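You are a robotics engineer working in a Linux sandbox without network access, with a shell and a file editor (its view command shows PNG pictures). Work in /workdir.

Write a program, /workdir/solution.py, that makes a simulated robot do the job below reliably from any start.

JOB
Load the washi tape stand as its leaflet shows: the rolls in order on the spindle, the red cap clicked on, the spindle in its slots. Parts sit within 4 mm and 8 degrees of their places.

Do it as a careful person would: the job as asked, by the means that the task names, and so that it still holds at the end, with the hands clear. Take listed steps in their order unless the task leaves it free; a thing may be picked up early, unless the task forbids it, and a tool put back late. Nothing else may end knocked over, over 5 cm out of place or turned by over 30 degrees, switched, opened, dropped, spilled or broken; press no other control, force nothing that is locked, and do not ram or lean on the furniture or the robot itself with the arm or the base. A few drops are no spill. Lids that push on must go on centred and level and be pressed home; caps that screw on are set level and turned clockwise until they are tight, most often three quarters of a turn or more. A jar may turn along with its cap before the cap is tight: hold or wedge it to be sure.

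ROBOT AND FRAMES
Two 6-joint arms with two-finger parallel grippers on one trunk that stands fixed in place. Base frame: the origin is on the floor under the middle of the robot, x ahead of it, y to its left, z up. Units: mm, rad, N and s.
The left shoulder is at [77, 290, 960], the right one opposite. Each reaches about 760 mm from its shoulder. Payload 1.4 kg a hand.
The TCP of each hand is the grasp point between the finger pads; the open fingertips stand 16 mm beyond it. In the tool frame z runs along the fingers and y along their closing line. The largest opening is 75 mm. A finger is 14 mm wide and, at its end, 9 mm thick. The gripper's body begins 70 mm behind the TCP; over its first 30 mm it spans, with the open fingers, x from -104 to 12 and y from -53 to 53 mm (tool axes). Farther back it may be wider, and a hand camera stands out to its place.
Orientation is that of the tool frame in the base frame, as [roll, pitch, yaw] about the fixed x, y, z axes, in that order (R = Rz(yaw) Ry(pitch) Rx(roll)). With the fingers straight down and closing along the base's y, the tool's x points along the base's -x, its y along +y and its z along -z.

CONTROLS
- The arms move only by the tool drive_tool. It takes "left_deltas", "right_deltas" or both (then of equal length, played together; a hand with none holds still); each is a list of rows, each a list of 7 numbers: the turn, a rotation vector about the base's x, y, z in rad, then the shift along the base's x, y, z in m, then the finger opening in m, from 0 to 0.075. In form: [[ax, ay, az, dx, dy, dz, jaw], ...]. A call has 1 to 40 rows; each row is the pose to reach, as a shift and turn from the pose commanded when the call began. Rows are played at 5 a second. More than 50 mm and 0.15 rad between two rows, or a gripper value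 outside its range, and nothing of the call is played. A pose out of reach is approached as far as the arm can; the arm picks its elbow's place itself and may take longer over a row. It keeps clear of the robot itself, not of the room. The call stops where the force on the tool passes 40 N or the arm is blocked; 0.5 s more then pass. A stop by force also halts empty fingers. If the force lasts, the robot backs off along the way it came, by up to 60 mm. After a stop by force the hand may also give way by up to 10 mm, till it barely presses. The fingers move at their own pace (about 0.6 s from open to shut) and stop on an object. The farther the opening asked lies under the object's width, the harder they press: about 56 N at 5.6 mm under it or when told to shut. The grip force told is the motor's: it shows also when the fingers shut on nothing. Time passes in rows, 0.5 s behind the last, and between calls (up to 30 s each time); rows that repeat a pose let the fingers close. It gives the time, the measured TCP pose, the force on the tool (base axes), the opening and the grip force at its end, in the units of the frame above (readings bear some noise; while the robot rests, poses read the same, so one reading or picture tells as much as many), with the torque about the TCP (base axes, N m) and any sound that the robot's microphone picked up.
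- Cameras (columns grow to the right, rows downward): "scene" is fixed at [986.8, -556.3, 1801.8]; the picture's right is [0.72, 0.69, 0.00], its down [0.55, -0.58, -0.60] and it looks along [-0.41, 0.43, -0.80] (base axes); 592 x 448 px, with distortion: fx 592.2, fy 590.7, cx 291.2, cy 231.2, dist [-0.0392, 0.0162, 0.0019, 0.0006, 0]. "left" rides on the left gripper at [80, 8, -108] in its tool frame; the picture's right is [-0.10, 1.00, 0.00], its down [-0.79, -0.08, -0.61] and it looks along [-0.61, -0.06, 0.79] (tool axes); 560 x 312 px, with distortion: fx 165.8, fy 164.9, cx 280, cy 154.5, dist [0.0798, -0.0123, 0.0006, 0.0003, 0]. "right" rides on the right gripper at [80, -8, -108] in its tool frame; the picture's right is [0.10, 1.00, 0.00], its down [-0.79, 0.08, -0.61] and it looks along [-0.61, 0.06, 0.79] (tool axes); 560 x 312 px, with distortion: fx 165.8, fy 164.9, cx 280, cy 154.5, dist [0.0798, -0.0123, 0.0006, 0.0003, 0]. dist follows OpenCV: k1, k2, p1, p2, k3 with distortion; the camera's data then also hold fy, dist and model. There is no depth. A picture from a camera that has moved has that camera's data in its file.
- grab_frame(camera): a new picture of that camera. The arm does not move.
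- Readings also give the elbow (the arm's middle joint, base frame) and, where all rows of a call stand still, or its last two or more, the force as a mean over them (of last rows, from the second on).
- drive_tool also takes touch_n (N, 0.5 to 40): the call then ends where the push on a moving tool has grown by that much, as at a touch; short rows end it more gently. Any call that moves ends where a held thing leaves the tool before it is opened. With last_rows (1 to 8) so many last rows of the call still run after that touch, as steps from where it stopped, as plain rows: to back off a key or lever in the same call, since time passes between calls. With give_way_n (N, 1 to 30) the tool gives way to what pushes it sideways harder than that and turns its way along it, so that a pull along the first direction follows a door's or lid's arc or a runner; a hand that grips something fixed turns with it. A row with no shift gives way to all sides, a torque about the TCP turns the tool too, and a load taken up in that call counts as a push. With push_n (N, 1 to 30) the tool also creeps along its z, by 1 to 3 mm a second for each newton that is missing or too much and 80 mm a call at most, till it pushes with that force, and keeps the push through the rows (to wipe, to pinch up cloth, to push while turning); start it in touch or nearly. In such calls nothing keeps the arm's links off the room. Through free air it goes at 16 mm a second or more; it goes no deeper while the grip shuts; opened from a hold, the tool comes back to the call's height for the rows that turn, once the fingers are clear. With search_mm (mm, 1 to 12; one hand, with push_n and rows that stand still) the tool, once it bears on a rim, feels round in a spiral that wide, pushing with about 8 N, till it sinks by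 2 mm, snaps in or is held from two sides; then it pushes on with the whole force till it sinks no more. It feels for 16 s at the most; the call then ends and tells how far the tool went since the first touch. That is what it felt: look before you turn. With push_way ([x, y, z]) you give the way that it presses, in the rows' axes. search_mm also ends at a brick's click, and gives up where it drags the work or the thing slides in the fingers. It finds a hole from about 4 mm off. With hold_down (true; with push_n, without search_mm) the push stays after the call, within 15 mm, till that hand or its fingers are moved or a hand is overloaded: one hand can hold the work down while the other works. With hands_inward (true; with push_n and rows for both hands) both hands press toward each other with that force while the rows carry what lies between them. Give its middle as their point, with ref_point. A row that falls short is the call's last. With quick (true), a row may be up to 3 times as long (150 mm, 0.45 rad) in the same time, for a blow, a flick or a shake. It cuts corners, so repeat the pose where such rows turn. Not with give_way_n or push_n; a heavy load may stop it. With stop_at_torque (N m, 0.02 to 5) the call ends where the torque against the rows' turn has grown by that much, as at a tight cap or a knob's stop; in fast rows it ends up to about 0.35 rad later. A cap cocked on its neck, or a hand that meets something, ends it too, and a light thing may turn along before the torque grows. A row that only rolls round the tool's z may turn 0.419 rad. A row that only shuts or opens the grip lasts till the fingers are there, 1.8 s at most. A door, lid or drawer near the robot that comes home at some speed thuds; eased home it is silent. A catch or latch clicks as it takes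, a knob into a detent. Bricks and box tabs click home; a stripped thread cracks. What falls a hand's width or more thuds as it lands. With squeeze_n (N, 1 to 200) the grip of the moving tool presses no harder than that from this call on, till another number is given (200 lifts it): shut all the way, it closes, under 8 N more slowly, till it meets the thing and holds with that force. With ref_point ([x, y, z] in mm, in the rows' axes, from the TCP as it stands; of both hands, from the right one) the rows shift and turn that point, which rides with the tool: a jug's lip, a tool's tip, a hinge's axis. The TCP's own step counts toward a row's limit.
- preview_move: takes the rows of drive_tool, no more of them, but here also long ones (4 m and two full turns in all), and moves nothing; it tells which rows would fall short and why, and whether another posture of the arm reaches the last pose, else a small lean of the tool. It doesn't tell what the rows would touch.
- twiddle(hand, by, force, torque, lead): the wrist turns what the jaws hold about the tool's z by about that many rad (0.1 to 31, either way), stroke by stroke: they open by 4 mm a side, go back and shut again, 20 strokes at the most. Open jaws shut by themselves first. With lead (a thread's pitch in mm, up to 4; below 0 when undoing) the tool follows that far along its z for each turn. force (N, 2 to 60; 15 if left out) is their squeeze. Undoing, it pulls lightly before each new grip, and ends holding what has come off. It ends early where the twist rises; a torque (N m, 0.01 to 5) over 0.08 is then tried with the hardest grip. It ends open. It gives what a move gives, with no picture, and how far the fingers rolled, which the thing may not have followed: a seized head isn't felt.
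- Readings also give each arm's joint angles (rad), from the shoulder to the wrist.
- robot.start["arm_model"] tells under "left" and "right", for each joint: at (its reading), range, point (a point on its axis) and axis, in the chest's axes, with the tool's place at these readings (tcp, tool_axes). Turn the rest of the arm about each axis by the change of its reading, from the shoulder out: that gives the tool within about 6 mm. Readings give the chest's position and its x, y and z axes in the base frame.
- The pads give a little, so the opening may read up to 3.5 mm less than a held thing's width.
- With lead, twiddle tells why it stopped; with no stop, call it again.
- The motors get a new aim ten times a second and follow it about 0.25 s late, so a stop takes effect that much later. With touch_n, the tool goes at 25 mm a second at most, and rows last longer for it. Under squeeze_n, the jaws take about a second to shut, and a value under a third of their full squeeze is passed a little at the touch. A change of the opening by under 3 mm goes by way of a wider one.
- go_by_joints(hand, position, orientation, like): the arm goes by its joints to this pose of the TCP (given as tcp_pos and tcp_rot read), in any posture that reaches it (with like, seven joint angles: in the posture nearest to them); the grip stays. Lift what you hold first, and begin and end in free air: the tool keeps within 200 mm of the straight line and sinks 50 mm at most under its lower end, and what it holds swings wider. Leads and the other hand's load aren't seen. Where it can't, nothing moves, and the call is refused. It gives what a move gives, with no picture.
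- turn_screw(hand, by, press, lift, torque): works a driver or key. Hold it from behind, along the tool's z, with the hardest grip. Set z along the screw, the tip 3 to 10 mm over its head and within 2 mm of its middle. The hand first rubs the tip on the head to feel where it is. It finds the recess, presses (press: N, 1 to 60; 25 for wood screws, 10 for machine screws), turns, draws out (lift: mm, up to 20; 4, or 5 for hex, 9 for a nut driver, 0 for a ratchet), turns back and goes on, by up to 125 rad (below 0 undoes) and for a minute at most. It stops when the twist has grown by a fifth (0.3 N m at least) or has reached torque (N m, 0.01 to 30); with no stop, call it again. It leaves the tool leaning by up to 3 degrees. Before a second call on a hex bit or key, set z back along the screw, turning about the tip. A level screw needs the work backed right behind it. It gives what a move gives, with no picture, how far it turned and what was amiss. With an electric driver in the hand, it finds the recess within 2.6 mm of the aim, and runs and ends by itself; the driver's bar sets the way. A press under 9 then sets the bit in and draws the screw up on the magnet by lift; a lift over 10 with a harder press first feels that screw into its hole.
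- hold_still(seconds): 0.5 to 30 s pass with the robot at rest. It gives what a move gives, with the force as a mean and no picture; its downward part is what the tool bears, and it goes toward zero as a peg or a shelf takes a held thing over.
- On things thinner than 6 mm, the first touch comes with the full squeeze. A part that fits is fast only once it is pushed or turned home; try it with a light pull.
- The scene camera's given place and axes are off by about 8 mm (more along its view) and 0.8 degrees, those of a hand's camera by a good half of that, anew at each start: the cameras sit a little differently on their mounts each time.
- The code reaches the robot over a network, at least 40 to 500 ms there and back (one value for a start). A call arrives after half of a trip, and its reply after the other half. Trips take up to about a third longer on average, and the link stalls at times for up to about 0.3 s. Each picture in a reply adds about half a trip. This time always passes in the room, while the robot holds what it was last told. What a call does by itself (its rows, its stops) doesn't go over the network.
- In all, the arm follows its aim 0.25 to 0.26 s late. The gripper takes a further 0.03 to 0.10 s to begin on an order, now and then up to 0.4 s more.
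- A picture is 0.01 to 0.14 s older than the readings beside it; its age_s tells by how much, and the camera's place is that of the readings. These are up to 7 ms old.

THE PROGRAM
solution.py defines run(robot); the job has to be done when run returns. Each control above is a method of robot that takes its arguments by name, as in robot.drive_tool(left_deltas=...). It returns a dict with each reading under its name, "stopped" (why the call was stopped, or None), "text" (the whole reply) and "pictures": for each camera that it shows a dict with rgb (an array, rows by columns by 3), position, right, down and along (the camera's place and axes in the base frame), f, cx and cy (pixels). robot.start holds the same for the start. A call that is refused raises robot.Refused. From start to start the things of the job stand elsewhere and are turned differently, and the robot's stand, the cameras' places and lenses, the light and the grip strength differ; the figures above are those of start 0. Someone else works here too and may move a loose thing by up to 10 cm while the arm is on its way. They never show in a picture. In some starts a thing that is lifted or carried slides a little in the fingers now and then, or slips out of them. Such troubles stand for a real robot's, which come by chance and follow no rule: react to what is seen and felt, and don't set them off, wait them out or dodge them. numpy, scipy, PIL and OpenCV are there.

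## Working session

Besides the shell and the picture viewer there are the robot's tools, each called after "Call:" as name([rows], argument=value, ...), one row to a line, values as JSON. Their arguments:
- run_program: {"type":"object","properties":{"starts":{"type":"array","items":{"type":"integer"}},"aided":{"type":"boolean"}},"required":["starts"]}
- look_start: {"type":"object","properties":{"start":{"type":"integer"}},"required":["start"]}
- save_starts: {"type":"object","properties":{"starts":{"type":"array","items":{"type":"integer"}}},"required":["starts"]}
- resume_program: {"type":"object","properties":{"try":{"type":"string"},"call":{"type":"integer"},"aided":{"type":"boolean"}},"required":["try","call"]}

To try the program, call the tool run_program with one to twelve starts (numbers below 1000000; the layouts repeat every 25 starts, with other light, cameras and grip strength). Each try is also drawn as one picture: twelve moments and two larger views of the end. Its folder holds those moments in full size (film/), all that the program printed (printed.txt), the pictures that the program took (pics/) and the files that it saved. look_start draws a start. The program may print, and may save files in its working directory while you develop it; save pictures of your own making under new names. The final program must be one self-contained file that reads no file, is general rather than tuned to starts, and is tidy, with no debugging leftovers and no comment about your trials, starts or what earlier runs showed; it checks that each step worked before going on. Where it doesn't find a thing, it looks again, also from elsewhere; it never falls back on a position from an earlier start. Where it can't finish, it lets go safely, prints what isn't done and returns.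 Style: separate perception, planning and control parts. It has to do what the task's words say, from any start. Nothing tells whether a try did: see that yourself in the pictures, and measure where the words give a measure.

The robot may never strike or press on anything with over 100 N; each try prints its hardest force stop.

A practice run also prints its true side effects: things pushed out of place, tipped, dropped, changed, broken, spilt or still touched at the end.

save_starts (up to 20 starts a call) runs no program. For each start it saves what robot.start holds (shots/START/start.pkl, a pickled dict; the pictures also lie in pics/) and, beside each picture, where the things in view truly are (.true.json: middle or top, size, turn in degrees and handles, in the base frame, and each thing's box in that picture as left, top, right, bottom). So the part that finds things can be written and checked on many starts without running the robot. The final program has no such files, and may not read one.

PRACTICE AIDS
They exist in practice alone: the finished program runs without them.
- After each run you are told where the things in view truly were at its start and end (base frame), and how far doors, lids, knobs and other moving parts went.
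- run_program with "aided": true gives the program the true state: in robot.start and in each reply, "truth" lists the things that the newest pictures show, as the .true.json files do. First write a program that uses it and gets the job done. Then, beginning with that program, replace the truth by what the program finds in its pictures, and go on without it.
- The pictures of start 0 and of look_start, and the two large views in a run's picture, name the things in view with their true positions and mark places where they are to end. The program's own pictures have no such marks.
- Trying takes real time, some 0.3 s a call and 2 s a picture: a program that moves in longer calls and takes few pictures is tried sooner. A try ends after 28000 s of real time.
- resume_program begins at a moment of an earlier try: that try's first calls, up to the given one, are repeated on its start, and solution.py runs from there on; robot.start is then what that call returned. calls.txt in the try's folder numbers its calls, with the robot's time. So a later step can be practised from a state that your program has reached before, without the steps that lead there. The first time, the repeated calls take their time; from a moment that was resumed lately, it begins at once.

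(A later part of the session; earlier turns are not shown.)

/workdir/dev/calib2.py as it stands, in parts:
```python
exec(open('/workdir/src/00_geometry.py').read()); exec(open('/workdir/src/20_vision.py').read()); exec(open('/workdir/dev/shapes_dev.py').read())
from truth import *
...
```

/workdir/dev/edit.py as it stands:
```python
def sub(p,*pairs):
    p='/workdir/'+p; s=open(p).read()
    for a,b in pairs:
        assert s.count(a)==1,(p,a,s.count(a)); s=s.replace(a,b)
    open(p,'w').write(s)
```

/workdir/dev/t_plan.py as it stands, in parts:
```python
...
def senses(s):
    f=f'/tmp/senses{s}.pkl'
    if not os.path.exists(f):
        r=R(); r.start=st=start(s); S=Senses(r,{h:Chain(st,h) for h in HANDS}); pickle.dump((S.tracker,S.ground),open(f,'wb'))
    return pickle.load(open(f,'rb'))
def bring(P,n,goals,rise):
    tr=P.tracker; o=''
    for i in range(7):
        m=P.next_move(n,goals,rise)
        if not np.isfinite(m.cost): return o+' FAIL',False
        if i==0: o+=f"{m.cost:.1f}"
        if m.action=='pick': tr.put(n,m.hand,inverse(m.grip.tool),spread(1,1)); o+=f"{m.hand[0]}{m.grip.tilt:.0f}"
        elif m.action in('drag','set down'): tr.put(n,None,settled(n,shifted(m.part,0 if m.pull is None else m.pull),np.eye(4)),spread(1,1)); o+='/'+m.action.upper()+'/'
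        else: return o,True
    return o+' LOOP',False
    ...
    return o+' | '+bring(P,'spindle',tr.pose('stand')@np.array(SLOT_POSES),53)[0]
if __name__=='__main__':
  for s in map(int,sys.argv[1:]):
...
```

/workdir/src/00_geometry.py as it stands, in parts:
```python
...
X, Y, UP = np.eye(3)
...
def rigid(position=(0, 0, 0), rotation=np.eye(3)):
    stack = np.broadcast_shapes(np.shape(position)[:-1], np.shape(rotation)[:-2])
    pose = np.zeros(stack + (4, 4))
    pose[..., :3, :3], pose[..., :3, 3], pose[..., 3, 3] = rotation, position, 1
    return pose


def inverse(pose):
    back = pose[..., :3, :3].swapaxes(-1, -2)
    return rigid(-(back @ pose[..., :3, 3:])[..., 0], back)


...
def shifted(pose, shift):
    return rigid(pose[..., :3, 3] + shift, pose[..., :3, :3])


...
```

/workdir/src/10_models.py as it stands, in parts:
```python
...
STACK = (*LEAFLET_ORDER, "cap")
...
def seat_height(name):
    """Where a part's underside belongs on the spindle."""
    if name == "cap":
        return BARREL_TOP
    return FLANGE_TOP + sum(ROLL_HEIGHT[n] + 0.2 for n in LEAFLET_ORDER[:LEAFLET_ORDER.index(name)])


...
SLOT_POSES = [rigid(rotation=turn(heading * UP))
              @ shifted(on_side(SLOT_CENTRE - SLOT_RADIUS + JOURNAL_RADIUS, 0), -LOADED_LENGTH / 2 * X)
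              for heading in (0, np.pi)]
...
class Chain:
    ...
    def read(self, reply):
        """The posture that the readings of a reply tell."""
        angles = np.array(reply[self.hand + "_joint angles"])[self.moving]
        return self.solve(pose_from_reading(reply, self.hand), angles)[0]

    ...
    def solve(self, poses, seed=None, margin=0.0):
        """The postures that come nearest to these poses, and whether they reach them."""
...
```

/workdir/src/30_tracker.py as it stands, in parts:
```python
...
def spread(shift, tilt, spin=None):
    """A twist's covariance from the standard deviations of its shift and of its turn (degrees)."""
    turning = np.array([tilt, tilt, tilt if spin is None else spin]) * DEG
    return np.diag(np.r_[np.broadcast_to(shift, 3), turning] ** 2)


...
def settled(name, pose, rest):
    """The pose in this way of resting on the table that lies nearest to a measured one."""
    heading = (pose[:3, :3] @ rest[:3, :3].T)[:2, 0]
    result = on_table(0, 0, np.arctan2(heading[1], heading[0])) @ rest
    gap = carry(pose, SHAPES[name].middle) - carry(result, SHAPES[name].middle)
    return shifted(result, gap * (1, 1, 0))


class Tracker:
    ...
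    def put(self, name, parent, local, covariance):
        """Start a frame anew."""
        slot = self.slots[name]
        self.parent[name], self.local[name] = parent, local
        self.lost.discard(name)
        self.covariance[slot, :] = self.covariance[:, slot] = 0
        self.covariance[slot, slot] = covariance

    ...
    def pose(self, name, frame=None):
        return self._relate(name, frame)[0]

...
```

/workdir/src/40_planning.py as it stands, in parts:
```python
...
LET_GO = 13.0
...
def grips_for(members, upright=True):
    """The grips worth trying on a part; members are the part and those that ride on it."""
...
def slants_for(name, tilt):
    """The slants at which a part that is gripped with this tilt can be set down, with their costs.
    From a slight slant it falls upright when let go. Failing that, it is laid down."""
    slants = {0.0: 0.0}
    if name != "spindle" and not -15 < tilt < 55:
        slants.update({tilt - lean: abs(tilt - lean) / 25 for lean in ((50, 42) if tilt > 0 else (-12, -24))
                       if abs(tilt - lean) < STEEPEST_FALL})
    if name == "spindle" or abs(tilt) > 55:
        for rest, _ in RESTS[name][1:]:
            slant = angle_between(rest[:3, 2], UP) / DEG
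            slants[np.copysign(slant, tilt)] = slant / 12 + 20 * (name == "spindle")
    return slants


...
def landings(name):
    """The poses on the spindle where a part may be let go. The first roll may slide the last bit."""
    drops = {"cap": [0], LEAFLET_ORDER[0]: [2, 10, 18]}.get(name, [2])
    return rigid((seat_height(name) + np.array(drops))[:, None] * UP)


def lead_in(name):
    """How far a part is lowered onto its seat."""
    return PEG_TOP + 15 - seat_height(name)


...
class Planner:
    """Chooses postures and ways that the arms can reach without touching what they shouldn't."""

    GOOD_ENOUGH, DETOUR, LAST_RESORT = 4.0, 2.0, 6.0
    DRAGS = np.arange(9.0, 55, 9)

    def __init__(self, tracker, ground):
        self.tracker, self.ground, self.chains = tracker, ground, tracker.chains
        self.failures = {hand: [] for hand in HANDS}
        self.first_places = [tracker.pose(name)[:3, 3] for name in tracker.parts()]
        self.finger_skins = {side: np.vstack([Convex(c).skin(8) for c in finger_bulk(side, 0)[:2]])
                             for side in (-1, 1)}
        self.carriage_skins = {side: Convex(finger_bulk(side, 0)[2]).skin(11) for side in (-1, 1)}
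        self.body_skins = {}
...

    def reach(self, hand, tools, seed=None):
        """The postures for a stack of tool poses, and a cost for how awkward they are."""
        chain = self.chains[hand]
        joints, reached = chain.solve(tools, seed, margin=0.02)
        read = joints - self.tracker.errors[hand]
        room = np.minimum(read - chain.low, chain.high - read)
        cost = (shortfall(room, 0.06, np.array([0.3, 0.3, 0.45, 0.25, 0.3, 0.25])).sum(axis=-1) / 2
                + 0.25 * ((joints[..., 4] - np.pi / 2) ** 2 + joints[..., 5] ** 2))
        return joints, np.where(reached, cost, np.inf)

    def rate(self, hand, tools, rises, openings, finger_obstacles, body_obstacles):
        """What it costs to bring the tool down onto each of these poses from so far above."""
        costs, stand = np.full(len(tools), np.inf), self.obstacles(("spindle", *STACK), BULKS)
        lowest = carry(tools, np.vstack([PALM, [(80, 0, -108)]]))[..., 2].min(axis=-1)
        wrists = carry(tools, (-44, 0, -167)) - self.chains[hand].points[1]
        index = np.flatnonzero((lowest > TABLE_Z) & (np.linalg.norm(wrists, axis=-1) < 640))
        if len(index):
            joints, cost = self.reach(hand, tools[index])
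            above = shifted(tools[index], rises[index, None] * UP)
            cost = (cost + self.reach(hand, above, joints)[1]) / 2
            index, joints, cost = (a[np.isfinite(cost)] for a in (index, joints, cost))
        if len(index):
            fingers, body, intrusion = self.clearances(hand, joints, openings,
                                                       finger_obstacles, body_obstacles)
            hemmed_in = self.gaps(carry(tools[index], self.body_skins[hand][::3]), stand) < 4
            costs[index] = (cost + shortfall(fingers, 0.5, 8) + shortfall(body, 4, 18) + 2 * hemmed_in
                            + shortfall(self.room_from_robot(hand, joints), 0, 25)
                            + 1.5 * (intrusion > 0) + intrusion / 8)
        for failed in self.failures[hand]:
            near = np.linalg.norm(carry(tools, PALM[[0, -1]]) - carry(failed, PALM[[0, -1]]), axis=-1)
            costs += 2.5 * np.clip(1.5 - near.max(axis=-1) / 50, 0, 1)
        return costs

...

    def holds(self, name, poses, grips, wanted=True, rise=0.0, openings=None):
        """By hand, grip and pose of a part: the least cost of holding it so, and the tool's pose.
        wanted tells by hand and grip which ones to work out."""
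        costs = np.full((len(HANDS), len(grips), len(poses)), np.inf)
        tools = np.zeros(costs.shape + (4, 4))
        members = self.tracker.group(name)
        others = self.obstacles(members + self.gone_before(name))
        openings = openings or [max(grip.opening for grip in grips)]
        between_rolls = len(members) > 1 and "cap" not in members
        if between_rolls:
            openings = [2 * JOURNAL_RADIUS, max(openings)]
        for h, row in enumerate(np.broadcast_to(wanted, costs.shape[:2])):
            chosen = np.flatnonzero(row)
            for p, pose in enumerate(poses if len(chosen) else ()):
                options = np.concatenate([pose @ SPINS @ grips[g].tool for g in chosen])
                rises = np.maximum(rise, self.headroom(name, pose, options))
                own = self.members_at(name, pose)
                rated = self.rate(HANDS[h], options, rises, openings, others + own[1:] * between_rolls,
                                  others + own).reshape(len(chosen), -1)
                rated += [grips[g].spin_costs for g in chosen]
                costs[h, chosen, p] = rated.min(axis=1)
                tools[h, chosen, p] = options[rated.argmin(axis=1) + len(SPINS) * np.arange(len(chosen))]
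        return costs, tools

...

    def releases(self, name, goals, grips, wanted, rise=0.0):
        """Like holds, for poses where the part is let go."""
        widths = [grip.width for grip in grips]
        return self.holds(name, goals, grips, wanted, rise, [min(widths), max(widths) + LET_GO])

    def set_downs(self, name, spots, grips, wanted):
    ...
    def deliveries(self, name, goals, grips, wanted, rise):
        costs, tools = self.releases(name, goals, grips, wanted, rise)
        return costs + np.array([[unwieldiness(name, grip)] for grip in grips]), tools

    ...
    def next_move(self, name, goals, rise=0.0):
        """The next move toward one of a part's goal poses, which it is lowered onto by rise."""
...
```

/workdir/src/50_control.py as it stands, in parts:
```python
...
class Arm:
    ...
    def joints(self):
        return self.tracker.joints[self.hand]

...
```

```bash
cd /workdir && cat src/30_tracker.py
```

```text
# ======================================================================================
# Perception: where everything is
# ======================================================================================

def spread(shift, tilt, spin=None):
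    """A twist's covariance from the standard deviations of its shift and of its turn (degrees)."""
    turning = np.array([tilt, tilt, tilt if spin is None else spin]) * DEG
    return np.diag(np.r_[np.broadcast_to(shift, 3), turning] ** 2)


def spread_on_table(pose, shift, yaw):
    """The covariance of a thing that rests on the table at about this pose."""
    to_own_axes = adjoint(rigid(rotation=pose[:3, :3].T))
    return to_own_axes @ spread((shift, shift, 0.3), 0.3, yaw) @ to_own_axes.T


def settled(name, pose, rest):
    """The pose in this way of resting on the table that lies nearest to a measured one."""
    heading = (pose[:3, :3] @ rest[:3, :3].T)[:2, 0]
    result = on_table(0, 0, np.arctan2(heading[1], heading[0])) @ rest
    gap = carry(pose, SHAPES[name].middle) - carry(result, SHAPES[name].middle)
    return shifted(result, gap * (1, 1, 0))


class Tracker:
    """A Kalman filter over a tree of frames: the tools, the cameras and the parts.

    The state of a tool is the error of its arm's joint readings. That of any other
    frame is its pose in the frame that it rides on."""

    JOINT_ERROR = np.array([0.02, 0.03, 0.03, 0.04, 0.04, 0.04])
    JOINT_DRIFT = np.array([0.003, 0.004, 0.004, 0.006, 0.006, 0.006])

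    def __init__(self, start, chains):
        self.chains = chains
        frames = [*HANDS, *(hand + " camera" for hand in HANDS), "scene camera", *SHAPES]
        self.slots = {name: slice(6 * i, 6 * i + 6) for i, name in enumerate(frames)}
        self.covariance = np.zeros((6 * len(frames), 6 * len(frames)))
        self.parent = {name: None for name in SHAPES}
        self.local = {name: np.eye(4) for name in SHAPES}
        self.lost = set(SHAPES)
        self.joints, self.errors, self.openings, self.given_mounts = {}, {}, {}, {}
        for hand in HANDS:
            tool = pose_from_reading(start, hand)
            self.joints[hand] = chains[hand].read(start)
            self.errors[hand] = np.zeros(6)
            self.openings[hand] = start[hand + "_gripper_width"]
            self.loosen(hand, np.diag(self.JOINT_ERROR ** 2))
            self.given_mounts[hand] = inverse(tool) @ Picture(start["pictures"][hand]).given_pose
            self.put(hand + " camera", hand, self.given_mounts[hand], spread(5, 0.5))
        self.put("scene camera", None, Picture(start["pictures"]["scene"]).given_pose,
                 spread((12, 12, 20), 1.2))

    def snapshot(self):
        return copy.deepcopy((self.covariance, self.parent, self.local, self.lost, self.errors))

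    def restore(self, snapshot):
        self.covariance, self.parent, self.local, self.lost, self.errors = copy.deepcopy(snapshot)

    # ---- the tree of frames

    def put(self, name, parent, local, covariance):
        """Start a frame anew."""
        slot = self.slots[name]
        self.parent[name], self.local[name] = parent, local
        self.lost.discard(name)
        self.covariance[slot, :] = self.covariance[:, slot] = 0
        self.covariance[slot, slot] = covariance

    def loosen(self, name, covariance):
        self.covariance[self.slots[name], self.slots[name]] += covariance

    def detach(self, name, covariance):
        """Leave a part where it is now, riding on nothing."""
        self.put(name, None, self.pose(name), covariance)

    def unsettle_rolls(self, name):
        """Allow for the play that the rolls have on a spindle which is lifted or lies."""
        play = 3 if self.parent["cap"] == name or self.is_upright(name) else 15
        for roll in set(self.group(name)[1:]).intersection(LEAFLET_ORDER):
            self.put(roll, name, rigid((seat_height(roll) + END_PLAY / 2) * UP),
                     spread((1.5, 1.5, play), 2))

    def lose(self, name):
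        """Note that a part is gone from its place, with whatever rides on it."""
        self.detach(name, spread(0, 0))
        self.lost.add(name)

    def parts(self):
        """The parts whose places are known."""
        return [name for name in SHAPES if self.lost.isdisjoint(self.lineage(name))]

    def lineage(self, name):
        """A part and the frames that it rides on, directly or not."""
        return [] if name is None else [name] + self.lineage(self.parent.get(name))

    def group(self, name):
        """A part and the parts that ride on it."""
        return [name] + [part for part in STACK if self.parent[part] == name]

    def holder(self, name):
        """The hand that a part rides on, if any."""
        return next((frame for frame in self.lineage(name) if frame in HANDS), None)

    def load(self, hand):
        """The part that a hand holds, if any."""
        return next((name for name in SHAPES if self.parent[name] == hand), None)

    def is_upright(self, name):
        return angle_between(self.pose(name)[:3, 2], UP) < 12 * DEG

    def true_joints(self, hand):
        return self.joints[hand] + self.errors[hand]

    def _locate(self, name):
        """A frame's pose in the base frame, and how its twist follows from the state."""
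        slope = np.zeros((6, len(self.covariance)))
        if name is None:
            return np.eye(4), slope
        if name in HANDS:
            pose, jacobian = self.chains[name].tool_and_jacobian(self.true_joints(name))
            slope[:, self.slots[name]] = adjoint(rigid(rotation=pose[:3, :3].T)) @ jacobian
            return pose, slope
        pose, slope = self._locate(self.parent[name])
        slope = adjoint(inverse(self.local[name])) @ slope
        slope[:, self.slots[name]] += np.eye(6)
        return pose @ self.local[name], slope

    def _relate(self, name, frame):
        (pose, slope), (origin, origin_slope) = self._locate(name), self._locate(frame)
        relative = inverse(origin) @ pose
        return relative, slope - adjoint(inverse(relative)) @ origin_slope

    def pose(self, name, frame=None):
        return self._relate(name, frame)[0]

    def doubt(self, name, frame=None):
        """The covariance of a frame's pose as seen from another."""
        slope = self._relate(name, frame)[1]
        return slope @ self.covariance @ slope.T

    # ---- readings

    def take_readings(self, reply):
        for hand in HANDS:
            joints = self.chains[hand].read(reply)
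            way = np.abs(joints - self.joints[hand]).max()
            self.loosen(hand, np.diag(self.JOINT_DRIFT ** 2) * min(1.5, way / 0.5))
            self.joints[hand], self.openings[hand] = joints, reply[hand + "_gripper_width"]

    def measure(self, name, frame, pose, information, gradient=np.zeros(6)):
        """Take in a measurement of one frame's pose in another."""
        total = np.zeros(len(self.covariance))
        for _ in range(3):
            expected, slope = self._relate(name, frame)
            miss = twist_between(expected, pose) + slope @ total
            across = self.covariance @ slope.T
            gain = across @ np.linalg.inv(np.eye(6) + information @ slope @ across)
            step = gain @ (gradient + information @ miss) - total
            total += step
            for hand in HANDS:
                self.errors[hand] = self.errors[hand] + step[self.slots[hand]]
            for other in self.local:
                self.local[other] = nudge(self.local[other], step[self.slots[other]])
        self.covariance -= gain @ information @ across.T
        self.covariance = (self.covariance + self.covariance.T) / 2

    # ---- pictures

    def robot_solids(self, camera):
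        """The arms as (shape, frame) pairs, without the housing of the camera that looks."""
        solids = []
        for hand in HANDS:
            points = self.chains[hand].layout(self.true_joints(hand))[1]
            solids += [(finger_shape(side, self.openings[hand]), hand) for side in (-1, 1)]
            solids += [(solid_shape(finger_bulk(side, self.openings[hand])[-1]), hand)
                       for side in (-1, 1)]
            solids += [(solid_shape(PALM), hand), (solid_shape(WRIST), hand)]
            if camera != hand + " camera":
                solids += [(solid_shape(CAMERA_ROD), hand),
                           (solid_shape(CAMERA_HOUSING), hand + " camera")]
                solids += [(solid_shape(limb(points[i], points[i + 1], LINK_RADIUS)), None)
                           for i in range(4)]
        return solids

    def calibrate_mount(self, hand, picture):
        """Find how a hand's camera truly sits, from the fingers in its picture."""
        camera = hand + " camera"
        fingers = [finger_shape(side, self.openings[hand]) for side in (-1, 1)]
        shape = Shape(fingers[0].pieces + fingers[1].pieces)
        shape.lines = fingers[0].lines + fingers[1].lines
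        match = Match(picture, shape, Black(), self.pose(hand, camera), self.doubt(hand, camera), [])
        match.slide_by_edges()
        match.refine()
        self.measure(hand, camera, match.pose, match.information, match.gradient)
        return match


class View:
    """One picture, tied to the tracker's frames."""

    def __init__(self, tracker, source, data):
        self.tracker, self.source, self.camera = tracker, source, source + " camera"
        self.picture = Picture(data)
        self.robot = tracker.robot_solids(self.camera)
        self.matches, self.seen = {}, set()

    def solids(self, leave_out=()):
        to_camera = inverse(self.tracker.pose(self.camera))
        parts = [(SHAPES[name], name) for name in self.tracker.parts() if name not in leave_out]
        frames = {frame for _, frame in self.robot + parts}
        poses = {frame: to_camera @ self.tracker.pose(frame) for frame in frames}
        return [(shape, poses[frame]) for shape, frame in self.robot + parts]

    def match(self, name):
        pose, doubt = self.tracker.pose(name, self.camera), self.tracker.doubt(name, self.camera)
        fitted = name == "cap" and self.tracker.parent[name] == "spindle"
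        colour = CAP_AGAINST_ROLLS if fitted else COLOURS[name]
        return Match(self.picture, SHAPES[name], colour, pose, doubt, self.solids([name]))

    def follow(self, names):
        """Update the parts that show where they are expected, the clearest first."""
        self.seen.difference_update(names)
        self.matches.update({name: self.match(name).fit() for name in names})
        changed = False
        for name in sorted(names, key=lambda n: -self.matches[n].quality * self.matches[n].in_view):
            match = self.matches[name]
            if changed and not (match.good() and self._agrees(name, match)):
                match = self.matches[name] = self.match(name).fit()
            if match.good() and self._agrees(name, match):
                self.tracker.measure(name, self.camera, match.pose, match.information,
                                     match.gradient)
                self.seen.add(name)
                changed = True

    def _agrees(self, name, match):
        miss = twist_between(self.tracker.pose(name, self.camera), match.pose)
        miss += np.linalg.solve(match.information + np.linalg.inv(spread(10, 5)), match.gradient)
        doubt = self.tracker.doubt(name, self.camera)
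        return miss @ np.linalg.solve(np.eye(6) + match.information @ doubt,
                                      match.information @ miss) < 30

    def missed(self, names):
        """Those of these parts that should show clearly but don't."""
        return [name for name in names if name not in self.seen and name in self.matches
                and self.matches[name].conspicuous()]

    def evidence(self, names):
        """How strongly the picture speaks for these parts being where they are put, or against it."""
        matches = [(self.matches[name], name in self.seen) for name in names]
        return sum(max(-0.2 * match.in_view, seen * match.quality * min(1, 0.4 + match.in_view) - 0.5)
                   for match, seen in matches)

    def follow_all(self):
        """Follow every part; allow for a part that slid in the fingers and an arm that strayed."""
        tracker, hand = self.tracker, self.source
        load = tracker.load(hand)
        if load:
            tracker.loosen(load, spread(1, 1))
        self.follow(tracker.parts())
        if load and not self.seen.intersection(tracker.group(load)):
            self._retry(load, spread(8, 12), tracker.group(load))
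        still = [name for name in tracker.parts() if tracker.holder(name) is None]
        if hand in HANDS and len(self.missed(still)) > len(self.seen.intersection(still)):
            self._retry(hand, np.diag(tracker.JOINT_ERROR ** 2) / 2, still, at_least=2)

    def _retry(self, frame, slack, names, at_least=1):
        """Follow some parts again with more doubt about a frame; keep that if it helps."""
        before, seen, matches = self.tracker.snapshot(), set(self.seen), dict(self.matches)
        self.tracker.loosen(frame, slack)
        self.follow(names)
        if len(self.seen) < len(seen) + at_least:
            self.tracker.restore(before)
            self.seen, self.matches = seen, matches

    def patches(self, name):
        """Rays to the patches of a part's colour that have about its size if on the table."""
        shape, camera = SHAPES[name], self.tracker.pose(self.camera)
        mask = (COLOURS[name].likeness(self.picture, WHOLE) > 0.45).astype(np.uint8)
        mask = cv2.morphologyEx(mask, cv2.MORPH_CLOSE, np.ones((3, 3), np.uint8))
        _, _, sizes, middles = cv2.connectedComponentsWithStats(mask)
        for area, middle in zip(sizes[1:, cv2.CC_STAT_AREA], middles[1:].round().astype(int)):
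            sight = self.picture.rays[middle[1], middle[0]]
            ray = camera[:3, :3] @ sight
            if ray[2] > -0.15 or area < 12:
                continue
            reach = (TABLE_Z + min(shape.middle[2], 35) - camera[2, 3]) / ray[2]
            place = camera[:3, 3] + reach * ray
            share = area / (np.pi * (shape.radius * self.picture.focal[0] / (reach * sight[2])) ** 2)
            if reach > 0 and 0.04 < share < 2.5 and 150 < place[0] < 900 and abs(place[1]) < 600:
                yield ray

    def sightings(self, name, rests):
        """Where a part with its riders may lie in one of these ways: qualities, poses and ways."""
        tracker, camera = self.tracker, self.tracker.pose(self.camera)
        members = tracker.group(name)
        lead = "teal" if "teal" in members else name
        shape, local, solids = SHAPES[lead], tracker.pose(lead, name), self.solids(members)
        riders = [(SHAPES[member], tracker.pose(member, lead)) for member in members if member != lead]
        for ray, (rest, headings) in itertools.product(self.patches(lead), rests):
            for heading in headings:
                pose = on_table(0, 0, heading * DEG) @ rest @ local
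                middle = carry(pose, shape.middle) - camera[:3, 3]
                pose = shifted(pose, ray * middle[2] / ray[2] - middle)
                doubt = spread_on_table(pose, 0.2 * shape.radius, 10) + spread(5, 4)
                seen = inverse(camera) @ pose
                match = Match(self.picture, shape, COLOURS[lead], seen, doubt,
                              solids + [(rider, seen @ place) for rider, place in riders])
                if match.in_view > 0.3 / len(members) and match.slide() > 0.2 and match.refine().good():
                    yield match.quality, camera @ match.pose @ inverse(local), rest


class Ground:
    """A map of the table that tells where things other than the kit stand, and how high they may be."""

    CELL, TALLEST = 10.0, 280.0
    ORIGIN = np.array([260.0, -700.0])
    SIZE = (80, 140)

    def __init__(self):
        cells = np.moveaxis(np.indices(self.SIZE), 0, -1) * self.CELL + self.ORIGIN
        self.points = np.dstack([cells, np.full(self.SIZE, TABLE_Z)])
        self.bare = np.zeros(self.SIZE, int)
        self.taken = np.zeros(self.SIZE, int)
        self.heights = np.zeros(self.SIZE)

    def add(self, view):
        """Mark the cells where a view shows bare table, and those where it shows something else."""
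        picture, tracker = view.picture, view.tracker
        seen = carry(inverse(tracker.pose(view.camera)), self.points)
        pixels = picture.project(seen)
        known = np.isfinite(picture.cover(view.solids(), (slice(0, picture.height),
                                                          slice(0, picture.width))))
        known = cv2.dilate(known.astype(np.uint8), np.ones((7, 7), np.uint8))
        clear = picture.contains(pixels, 2) & (seen[..., 2] > 0) & (sample(known, pixels) == 0)
        places = np.array([tracker.pose(name)[:3, 3] for name in tracker.parts()]).reshape(-1, 3)
        nearest = np.linalg.norm(self.points[:, :, None] - places, axis=-1).min(axis=-1, initial=1e3)
        if (clear & (nearest < 70)).sum() < 30:
            return
        light = cv2.GaussianBlur(np.log(picture.rgb.mean(axis=2) + 5), (0, 0), 0.8)
        rough = cv2.morphologyEx(light, cv2.MORPH_GRADIENT, np.ones((3, 3), np.uint8))
        light -= np.percentile(sample(light, pixels)[clear & (nearest < 70)], 70)
        other = (light > 0.22) | (light < -0.8) | (rough > 0.15)
        other = cv2.morphologyEx(other.astype(np.uint8), cv2.MORPH_CLOSE, np.ones((9, 9), np.uint8))
        other = sample(other, pixels) > 0
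        self.bare += clear & ~other
        self.taken += clear & other
        unseen = (self.bare == 0) & (self.points[..., 0] > 450) & (nearest > 90)
        blocked = ((self.taken >= np.maximum(self.bare, 1)) | unseen).astype(np.uint8)
        for operation in (cv2.MORPH_OPEN, cv2.MORPH_CLOSE):
            blocked = cv2.morphologyEx(blocked, operation, np.ones((3, 3), np.uint8))
        inside = self.CELL * cv2.distanceTransform(blocked, cv2.DIST_L2, 5)
        heights = blocked * np.minimum(15 + 2.2 * inside, self.TALLEST)
        self.heights = cv2.dilate(heights.astype(np.float32), np.ones((3, 3), np.uint8))

    def intrusion(self, points):
        """How deep each point may lie in a foreign thing."""
        cells = ((points[..., :2] - self.ORIGIN) / self.CELL).round().astype(int)
        mapped = np.all((cells >= 0) & (cells < self.SIZE), axis=-1)
        cells = np.clip(cells, 0, np.array(self.SIZE) - 1)
        heights = self.heights[cells[..., 0], cells[..., 1]] * mapped
        return np.maximum(0, TABLE_Z + heights - points[..., 2]) * (heights > 0)


class Guess:
    """A pose that a part may have in a frame. The less likely, the greater its handicap."""

    def __init__(self, parent, pose, doubt, handicap=0.0, view=None):
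        self.parent, self.pose, self.doubt, self.handicap, self.view = parent, pose, doubt, handicap, view
        self.evidence = self.quality = 0.0


class Senses:
    """Takes pictures and keeps the tracker and the map up to date."""

    def __init__(self, robot, chains):
        self.robot, self.tracker, self.ground = robot, Tracker(robot.start, chains), Ground()
        self.displaced = set()
        pictures = robot.start["pictures"]
        for hand in HANDS:
            self.tracker.calibrate_mount(hand, Picture(pictures[hand]))
        self.survey([View(self.tracker, source, pictures[source]) for source in ("scene", *HANDS)])

    def views(self, *sources):
        return [View(self.tracker, source, self.robot.grab_frame(camera=source)["pictures"][source])
                for source in sources]

    def look(self, *sources):
        """The parts that new pictures show in their places. Those seen elsewhere are displaced."""
        views = self.views(*sources)
        seen, gone = self._follow(views)
        self.displaced = set()
        for name in gone:
            before = self.tracker.pose(name)
            if self._find(name, views):
                seen.add(name)
                after = self.tracker.pose(name)
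                if (name == "stand" or np.linalg.norm((after - before)[:3, 3]) > 8
                        or angle_between(after[:3, 2], before[:3, 2]) > 20 * DEG):
                    self.displaced.add(name)
        return seen

    def survey(self, views=None):
        """Look with all cameras, search for whatever is gone from its place, and map the table."""
        tracker, views = self.tracker, views or self.views("scene", *HANDS)
        seen, gone = self._follow(views)
        for name in gone:
            tracker.lose(name)
        for name in filter(None, map(tracker.load, HANDS)):
            if name == "cap" or sum(view.evidence(tracker.group(name)) for view in views) < 0.15:
                self._choose(name, views, self._guesses_in_hand(name))
        for name in SHAPES:
            if name in tracker.lost and name == "spindle":
                self._find_spindle(views)
            elif name in tracker.lost:
                self._find(name, views)
        for view in views:
            self.ground.add(view)

    def _follow(self, views):
        """The parts that the views show in their places, and the loose ones that seem gone."""
        tracker = self.tracker
        for view in views:
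            view.follow_all()
        seen = set().union(*(view.seen for view in views))
        loose = [name for name in tracker.parts() if tracker.parent[name] is None]
        return seen, [name for name in loose if not seen.intersection(tracker.group(name))
                      and any(view.missed(tracker.group(name)) for view in views)]

    def _try(self, name, views, guess):
        """Put a part where it is guessed to be, and note what the views say to that."""
        tracker, group = self.tracker, self.tracker.group(name)
        tracker.put(name, guess.parent, guess.pose, guess.doubt)
        tracker.unsettle_rolls(name)
        for view in sorted(views, key=lambda view: view is not guess.view):
            view.follow(group)
        guess.evidence = sum(view.evidence(group) for view in views) - guess.handicap
        guess.quality = max(view.evidence(group) for view in views)

    def _choose(self, name, views, *batches):
        """Put a part at the guess that the views bear out best; tells whether they bear out any.
        A sure guess spares the later batches, but the cap looks much the same any way up."""
        before, tried = self.tracker.snapshot(), []
        for batch in batches:
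            for guess in list(batch):
                self._try(name, views, guess)
                self.tracker.restore(before)
                if guess.quality > 0.15 and guess.evidence > -0.1:
                    tried.append(guess)
            if name != "cap" and any(guess.quality > 0.3 for guess in tried):
                break
        if tried:
            self._try(name, views, max(tried, key=lambda guess: guess.evidence))
        return bool(tried)

    def _guesses_on_table(self, name, views, rests, usual):
        """From the best sightings: the part flat on the table, or else propped up by something."""
        sightings = [(*sighting, view) for view in views for sighting in view.sightings(name, rests)]
        for _, pose, rest, view in sorted(sightings, key=lambda s: -s[0])[:2 if usual else 14]:
            flat = settled(name, pose, rest)
            yield Guess(None, flat, spread_on_table(flat, 20, 10), 0 if usual else 0.05, view)
            if not usual:
                yield Guess(None, pose, spread(12, 10), 0.25, view)

    def _guesses_on_spindle(self, name):
        """The next part in the order may have fallen onto the spindle, to its seat or not."""
        if "spindle" in self.tracker.parts() and (*STACK, None)[len(self.tracker.group("spindle")) - 1] == name:
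            for height in np.arange(seat_height(name), PEG_TOP + 6, 12):
                yield Guess("spindle", rigid(height * UP), spread(4, 8), 0.1)

    def _guesses_in_hand(self, name):
        """A held part may have slid along its axis or swung between the pads."""
        hand = self.tracker.parent[name]
        held = self.tracker.pose(name, hand)
        slides = carry(inverse(held), PAD)[2] - np.arange(8, 2 * SHAPES[name].middle[2], 16)
        angles = range(-175, 176, 25) if name == "cap" else range(-75, 76, 25)
        for slide, angle in itertools.product(slides, angles):
            swung = rigid(PAD, turn(angle * DEG * Y)) @ rigid(-PAD)
            yield Guess(hand, swung @ held @ rigid(slide * UP), spread(6, 10), abs(angle) / 1000)

    def _find(self, name, views):
        """Search the views for a part that no hand holds. Tells whether it was found."""
        tracker = self.tracker
        unusual = itertools.chain(self._guesses_on_table(name, views, RESTS[name], False),
                                  self._guesses_on_spindle(name))
        usual = [self._guesses_on_table(name, [view], RESTS[name][:1], True) for view in views]
        found = self._choose(name, views, *usual, unusual)
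        if found and tracker.parent[name] and (
                name == "cap" or tracker.pose(name, "spindle")[2, 3] > seat_height(name) + 5):
            tracker.detach(name, spread(3, 3))
        return found

    def _find_spindle(self, views):
        """Search for the spindle with ever fewer parts on it: they may have come off as it fell."""
        tracker, intact = self.tracker, self.tracker.snapshot()
        while not self._find("spindle", views):
            if len(tracker.group("spindle")) == 1:
                tracker.restore(intact)
                return
            tracker.lose(tracker.group("spindle")[-1])
        for name in tracker.group("spindle")[:0:-1]:
            before, place = tracker.snapshot(), tracker.pose(name)[:3, 3]
            if (any(name in view.seen for view in views) or not self._find(name, views)
                    or np.linalg.norm(tracker.pose(name)[:3, 3] - place) < 30):
                tracker.restore(before)
                return
```

```bash
cd /workdir && cp -r src src_bak7 && cat > /tmp/e1.py <<'EOF'
import sys; sys.path.insert(0,'/workdir/dev')
from edit import sub
sub('src/40_planning.py',
('''    def reach(self, hand, tools, seed=None):
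        """The postures for a stack of tool poses, and a cost for how awkward they are."""
''','''    def reach(self, hand, tools, care, seed=None):
        """The postures for a stack of tool poses, and a cost for how awkward they are. The more
        care the work takes, the more a stretched elbow counts."""
'''),
('''                + 0.25 * ((joints[..., 4] - np.pi / 2) ** 2 + joints[..., 5] ** 2))
''','''                + 0.25 * ((joints[..., 4] - np.pi / 2) ** 2 + joints[..., 5] ** 2)
                + care * np.maximum(0, self.EASY_ELBOW_BEND - read[..., 2]) ** 2)
'''),
('''    def rate(self, hand, tools, rises, openings, finger_obstacles, body_obstacles):
''','''    def rate(self, hand, tools, rises, openings, finger_obstacles, body_obstacles, care=0.0):
'''),
('''            joints, cost = self.reach(hand, tools[index])
''','''            joints, cost = self.reach(hand, tools[index], care)
'''),
('''self.reach(hand, above, joints)[1]''','''self.reach(hand, above, care, joints)[1]'''),
('''    DRAGS = np.arange(9.0, 55, 9)
''','''    EASY_ELBOW_BEND, HOLDING_CARE, FITTING_CARE = 1.1, 6.0, 55.0
    DRAGS = np.arange(9.0, 55, 9)
'''),
('''    def holds(self, name, poses, grips, wanted=True, rise=0.0, openings=None):
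''','''    def holds(self, name, poses, grips, wanted=True, rise=0.0, openings=None, care=HOLDING_CARE):
'''),
('''                                  others + own).reshape(len(chosen), -1)
''','''                                  others + own, care).reshape(len(chosen), -1)
'''),
('''    def releases(self, name, goals, grips, wanted, rise=0.0):
''','''    def releases(self, name, goals, grips, wanted, rise=0.0, care=HOLDING_CARE):
'''),
('''[min(widths), max(widths) + LET_GO])
''','''[min(widths), max(widths) + LET_GO], care)
'''),
('''        costs, tools = self.releases(name, goals, grips, wanted, rise)
''','''        costs, tools = self.releases(name, goals, grips, wanted, rise, self.FITTING_CARE)
'''))
EOF
python3 /tmp/e1.py && cat dev/lib.py && cat > dev/t_plan2.py <<'EOF'
from t_plan import *
def bring2(P,n,goals,rise):
    tr=P.tracker; o=''
    for i in range(7):
        m=P.next_move(n,goals,rise)
        if not np.isfinite(m.cost): return o+' FAIL'
        if i==0: o+=f"{m.cost:.1f}"
        e=P.chains[m.hand].solve(m.tool)[0][2]
        if m.action=='pick': tr.put(n,m.hand,inverse(m.grip.tool),spread(1,1)); o+=f"{m.hand[0]}{m.grip.tilt:.0f}({e:.2f})"
        elif m.action in('drag','set down'): tr.put(n,None,settled(n,shifted(m.part,0 if m.pull is None else m.pull),np.eye(4)),spread(1,1)); o+='/'+m.action.upper()+'/'
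        else: return o+f">{e:.2f}"
    return o+' LOOP'
def whole2(P):
    tr=P.tracker; sp=tr.pose('spindle'); o='sp(%.0f,%.0f) '%tuple(sp[:2,3])+' '.join('%.1f'%P.deliveries(n,sp@landings(n),grips_for([n]),True,lead_in(n))[0].min() for n in STACK)+' ||'
    for n in STACK:
        o+=f" {n[:2]} "+bring2(P,n,tr.pose('spindle')@landings(n),lead_in(n))
        tr.put(n,'spindle',rigid(seat_height(n)*UP),spread(1,1))
    return o+' | '+bring2(P,'spindle',tr.pose('stand')@np.array(SLOT_POSES),53)
if __name__=='__main__':
  for s in map(int,sys.argv[1:]):
    tr,g=senses(s); t0=time.time()
    print(s,whole2(Planner(tr,g)),'%.0fs'%(time.time()-t0),flush=True)
EOF
cd dev && export OMP_NUM_THREADS=1 && (python3 t_plan2.py 0 1 2 3 4 5 6 7 8 9 10 11 12 > /tmp/p1.txt 2>&1 & python3 t_plan2.py 13 14 15 16 17 18 19 20 21 22 23 24 > /tmp/p2.txt 2>&1; wait; cat /tmp/p1.txt /tmp/p2.txt)
```

```text
import os
os.environ['OMP_NUM_THREADS']=os.environ['OPENBLAS_NUM_THREADS']='1'
import glob,pickle,sys,time
for _f in sorted(glob.glob('/workdir/src/*.py')): exec(compile(open(_f).read(),_f,'exec'))
from truth import truth,start,SH
np.set_printoptions(suppress=True,linewidth=170,precision=2)
0 sp(471,52) 0.0 0.0 0.0 0.0 0.0 || ye 0.7l35(0.95)>1.86 te 1.2r46(0.97)>1.77 pi 0.5l20(2.24)>1.44 bl 0.7r28(2.40)>1.23 ca 0.0l20(1.73)>1.36 | 0.8l-40(1.17)>1.25 36s
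1 sp(451,178) 0.0 0.0 0.0 0.0 0.0 || ye 0.3l28(1.52)>2.05 te 1.2r46(1.71)>1.26 pi 1.9l46(0.93)>2.39 bl 0.8l5(1.79)>1.43 ca 0.6l5(1.94)>1.38 | 0.9l-40(1.43)>1.79 36s
2 sp(562,164) 0.0 0.0 0.0 0.0 0.6 || ye 0.3l28(1.12)>1.44 te 0.2l28(1.80)>1.43 pi 0.7l28(2.17)>1.41 bl 0.7l28(1.67)>1.39 ca 0.7l20(1.93)>1.04 | 1.0l-46(1.29)>2.61 21s
3 sp(497,181) 0.0 0.0 0.0 0.0 0.0 || ye 0.3l28(2.34)>1.83 te 0.0l20(1.88)>1.63 pi 0.5l12(2.14)>1.37 bl 0.6l12(2.57)>1.35 ca 0.0l12(2.35)>1.29 | 1.3l-40(1.68)>1.78 21s
4 sp(533,-163) 0.0 0.0 0.0 0.0 0.0 || ye 2.8l35(1.18)/SET DOWN/r28(1.67)>1.61 te 0.0r20(1.99)>1.37 pi 1.6r20(0.81)>1.35 bl 0.5r20(1.66)>1.32 ca 2.1l12(1.92)/SET DOWN/r20(1.86)>1.27 | 1.1r-46(1.12)>1.24 55s
5 sp(500,-59) 0.0 0.0 0.0 0.0 0.0 || ye 0.3r28(1.31)>1.55 te 0.4l35(1.21)>1.30 pi 2.1l46(0.81)>1.59 bl 0.9l35(1.58)>1.26 ca 0.0r20(1.60)>1.19 | 2.1l-46(1.06)>2.42 18s
6 sp(385,8) 0.2 0.0 0.0 0.0 0.0 || ye 1.7l41(1.02)>1.55 te 0.0r20(1.25)>1.66 pi 0.9l28(1.09)>1.67 bl 0.5l12(1.30)>1.44 ca 0.0l12(2.35)>1.41 | 4.7l-40(1.70)>2.22 17s
7 sp(460,114) 0.0 0.0 0.0 0.0 0.0 || ye 0.4l28(1.17)>1.90 te 0.5r35(1.57)>1.24 pi 0.5l20(1.16)>1.68 bl 0.7l20(2.03)>1.66 ca 0.4l20(1.92)>1.61 | 0.8l-46(1.22)>1.66 22s
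8 sp(349,43) 0.0 0.0 0.0 0.0 0.0 || ye 1.1r41(1.00)>2.14 te 0.0r20(1.74)>1.66 pi 0.5r12(1.11)>1.41 bl 0.5l12(1.65)>1.76 ca 0.1l20(1.31)>1.90 | 0.8r-40(1.60)>1.57 22s
9 sp(409,0) 0.0 0.0 0.0 0.0 0.0 || ye 8.0/DRAG/l46(0.81)>2.18 te 0.0r20(1.17)>1.58 pi 0.7l20(1.02)>1.57 bl 0.5r12(1.49)>1.29 ca 0.0l12(1.71)>1.25 | 0.7r-46(1.21)>1.79 24s
10 sp(439,54) 0.0 0.0 0.0 0.0 0.0 || ye 3.4l41(0.95)>2.12 te 0.2l28(1.21)>1.84 pi 0.7r28(1.40)>1.41 bl 0.5l12(2.03)>1.36 ca 0.0l12(1.38)>1.30 | 0.6l-46(1.21)>1.86 20s
11 sp(513,-103) 0.0 0.0 0.0 0.0 0.0 || ye 2.8l50(0.93)>1.45 te 0.2r20(1.02)>1.37 pi 0.5r20(1.38)>1.34 bl 1.3l41(1.94)>1.15 ca 0.1r20(1.44)>1.26 | 0.7r-40(1.13)>1.73 12s
12 sp(368,80) 0.0 0.0 0.0 0.0 0.0 || ye 0.9r41(0.95)>1.94 te 0.3r28(1.09)>1.63 pi 0.5l12(1.29)>1.82 bl 0.7l28(1.23)>2.15 ca 0.1r20(1.87)>1.29 | 0.3l-46(1.37)>1.69 37s
13 sp(532,29) 0.0 0.0 0.0 0.0 0.7 || ye 0.8l35(0.88)>1.48 te 0.8r41(1.06)>1.43 pi 0.7l28(1.18)>1.23 bl 0.9r35(1.67)>1.20 ca 0.9l28(1.79)>1.15 | 1.3l-46(0.90)>2.49 28s
14 sp(622,319) 0.1 0.0 0.0 0.0 2.3 || ye 0.6l35(1.40)>1.22 te 2.5l12(2.15)/SET DOWN/l35(2.06)>1.21 pi 1.0l35(1.80)>1.33 bl 1.3l41(0.97)>1.49 ca 2.5l28(2.35)>0.98 | 3.2l50(1.02)/SET DOWN/r-40(1.38)>1.20 78s
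15 sp(597,113) 0.0 0.0 0.0 0.0 2.3 || ye 2.6l41(0.80)>1.49 te 3.4l53(0.78)>1.75 pi 0.9l35(2.21)>1.29 bl 3.4l50(0.82)>1.68 ca 2.7l35(1.99)>1.22 | 2.7l56(1.81)/SET DOWN/l-46(1.39)>1.94 43s
16 sp(396,77) 0.0 0.0 0.0 0.0 0.0 || ye 0.3l28(1.93)>2.09 te 0.0r20(1.52)>1.29 pi 0.5l12(1.25)>1.69 bl 0.8l28(2.35)>2.04 ca 0.0l12(2.22)>1.62 | 0.4l-40(1.33)>1.36 27s
17 sp(507,-55) 0.0 0.0 0.0 0.0 0.0 || ye 0.3r28(1.94)>1.50 te 0.1r20(2.52)>1.25 pi 0.5r20(1.37)>1.22 bl 0.5r20(1.96)>1.19 ca 0.1r20(1.62)>1.13 | 1.3r-46(1.25)>1.49 21s
18 sp(371,317) 0.0 0.0 0.0 0.0 0.0 || ye 0.4l28(1.54)>2.49 te 1.1l41(0.90)>2.73 pi 0.5l12(1.27)>2.15 bl 0.8l28(1.78)>2.44 ca 0.0l12(1.81)>2.07 | 0.6l-40(1.63)>1.55 18s
19 sp(336,85) 0.0 0.0 0.0 0.0 0.0 || ye 0.3r28(1.85)>1.72 te 0.4r35(1.14)>1.89 pi 1.5l46(1.05)>2.64 bl 0.5r20(1.32)>1.45 ca 0.1l20(1.08)>2.07 | 0.4l-40(1.67)>2.04 23s
20 sp(339,-29) 0.0 0.0 0.0 0.0 0.0 || ye 8.8r20(1.57)>1.98 te 7.3/DRAG/l46(0.58)>2.31 pi 0.5r12(1.21)>1.77 bl 0.6r12(1.78)>1.75 ca 0.1l20(1.10)>1.67 | 0.5r-46(1.53)>1.66 35s
21 sp(346,81) 0.0 0.0 0.0 0.0 0.0 || ye 0.3l28(2.03)>2.29 te 0.0l20(1.39)>2.12 pi 0.7l12(1.00)>1.92 bl 2.5l50(0.92)>2.65 ca 0.0l12(1.52)>1.85 | 0.3l-40(1.52)>1.55 23s
22 sp(529,-86) 0.0 0.0 0.0 0.0 0.2 || ye 0.3r28(1.43)>1.47 te 0.2r28(1.65)>1.46 pi 1.3l41(2.52)>1.17 bl 1.1r35(1.17)>1.62 ca 0.3r20(1.52)>1.08 | 1.7r-40(1.33)>1.42 21s
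23 sp(587,-14) 0.0 0.0 0.0 0.0 4.4 || ye 1.3l46(1.35)>1.30 te 0.8r41(2.15)>1.26 pi 1.4r41(1.09)>1.24 bl 1.2r41(1.86)>1.22 ca 5.2r41(1.99)>1.18 | 3.1r62(1.70)>1.48 42s
24 sp(461,-12) 0.0 0.0 0.0 0.0 0.0 || ye 0.3r28(1.96)>1.60 te 0.0r20(1.72)>1.36 pi 0.5r20(1.23)>1.34 bl 0.8l20(1.24)>1.20 ca 2.8r35(0.98)>1.70 | 0.8r-40(1.20)>1.36 40s
```

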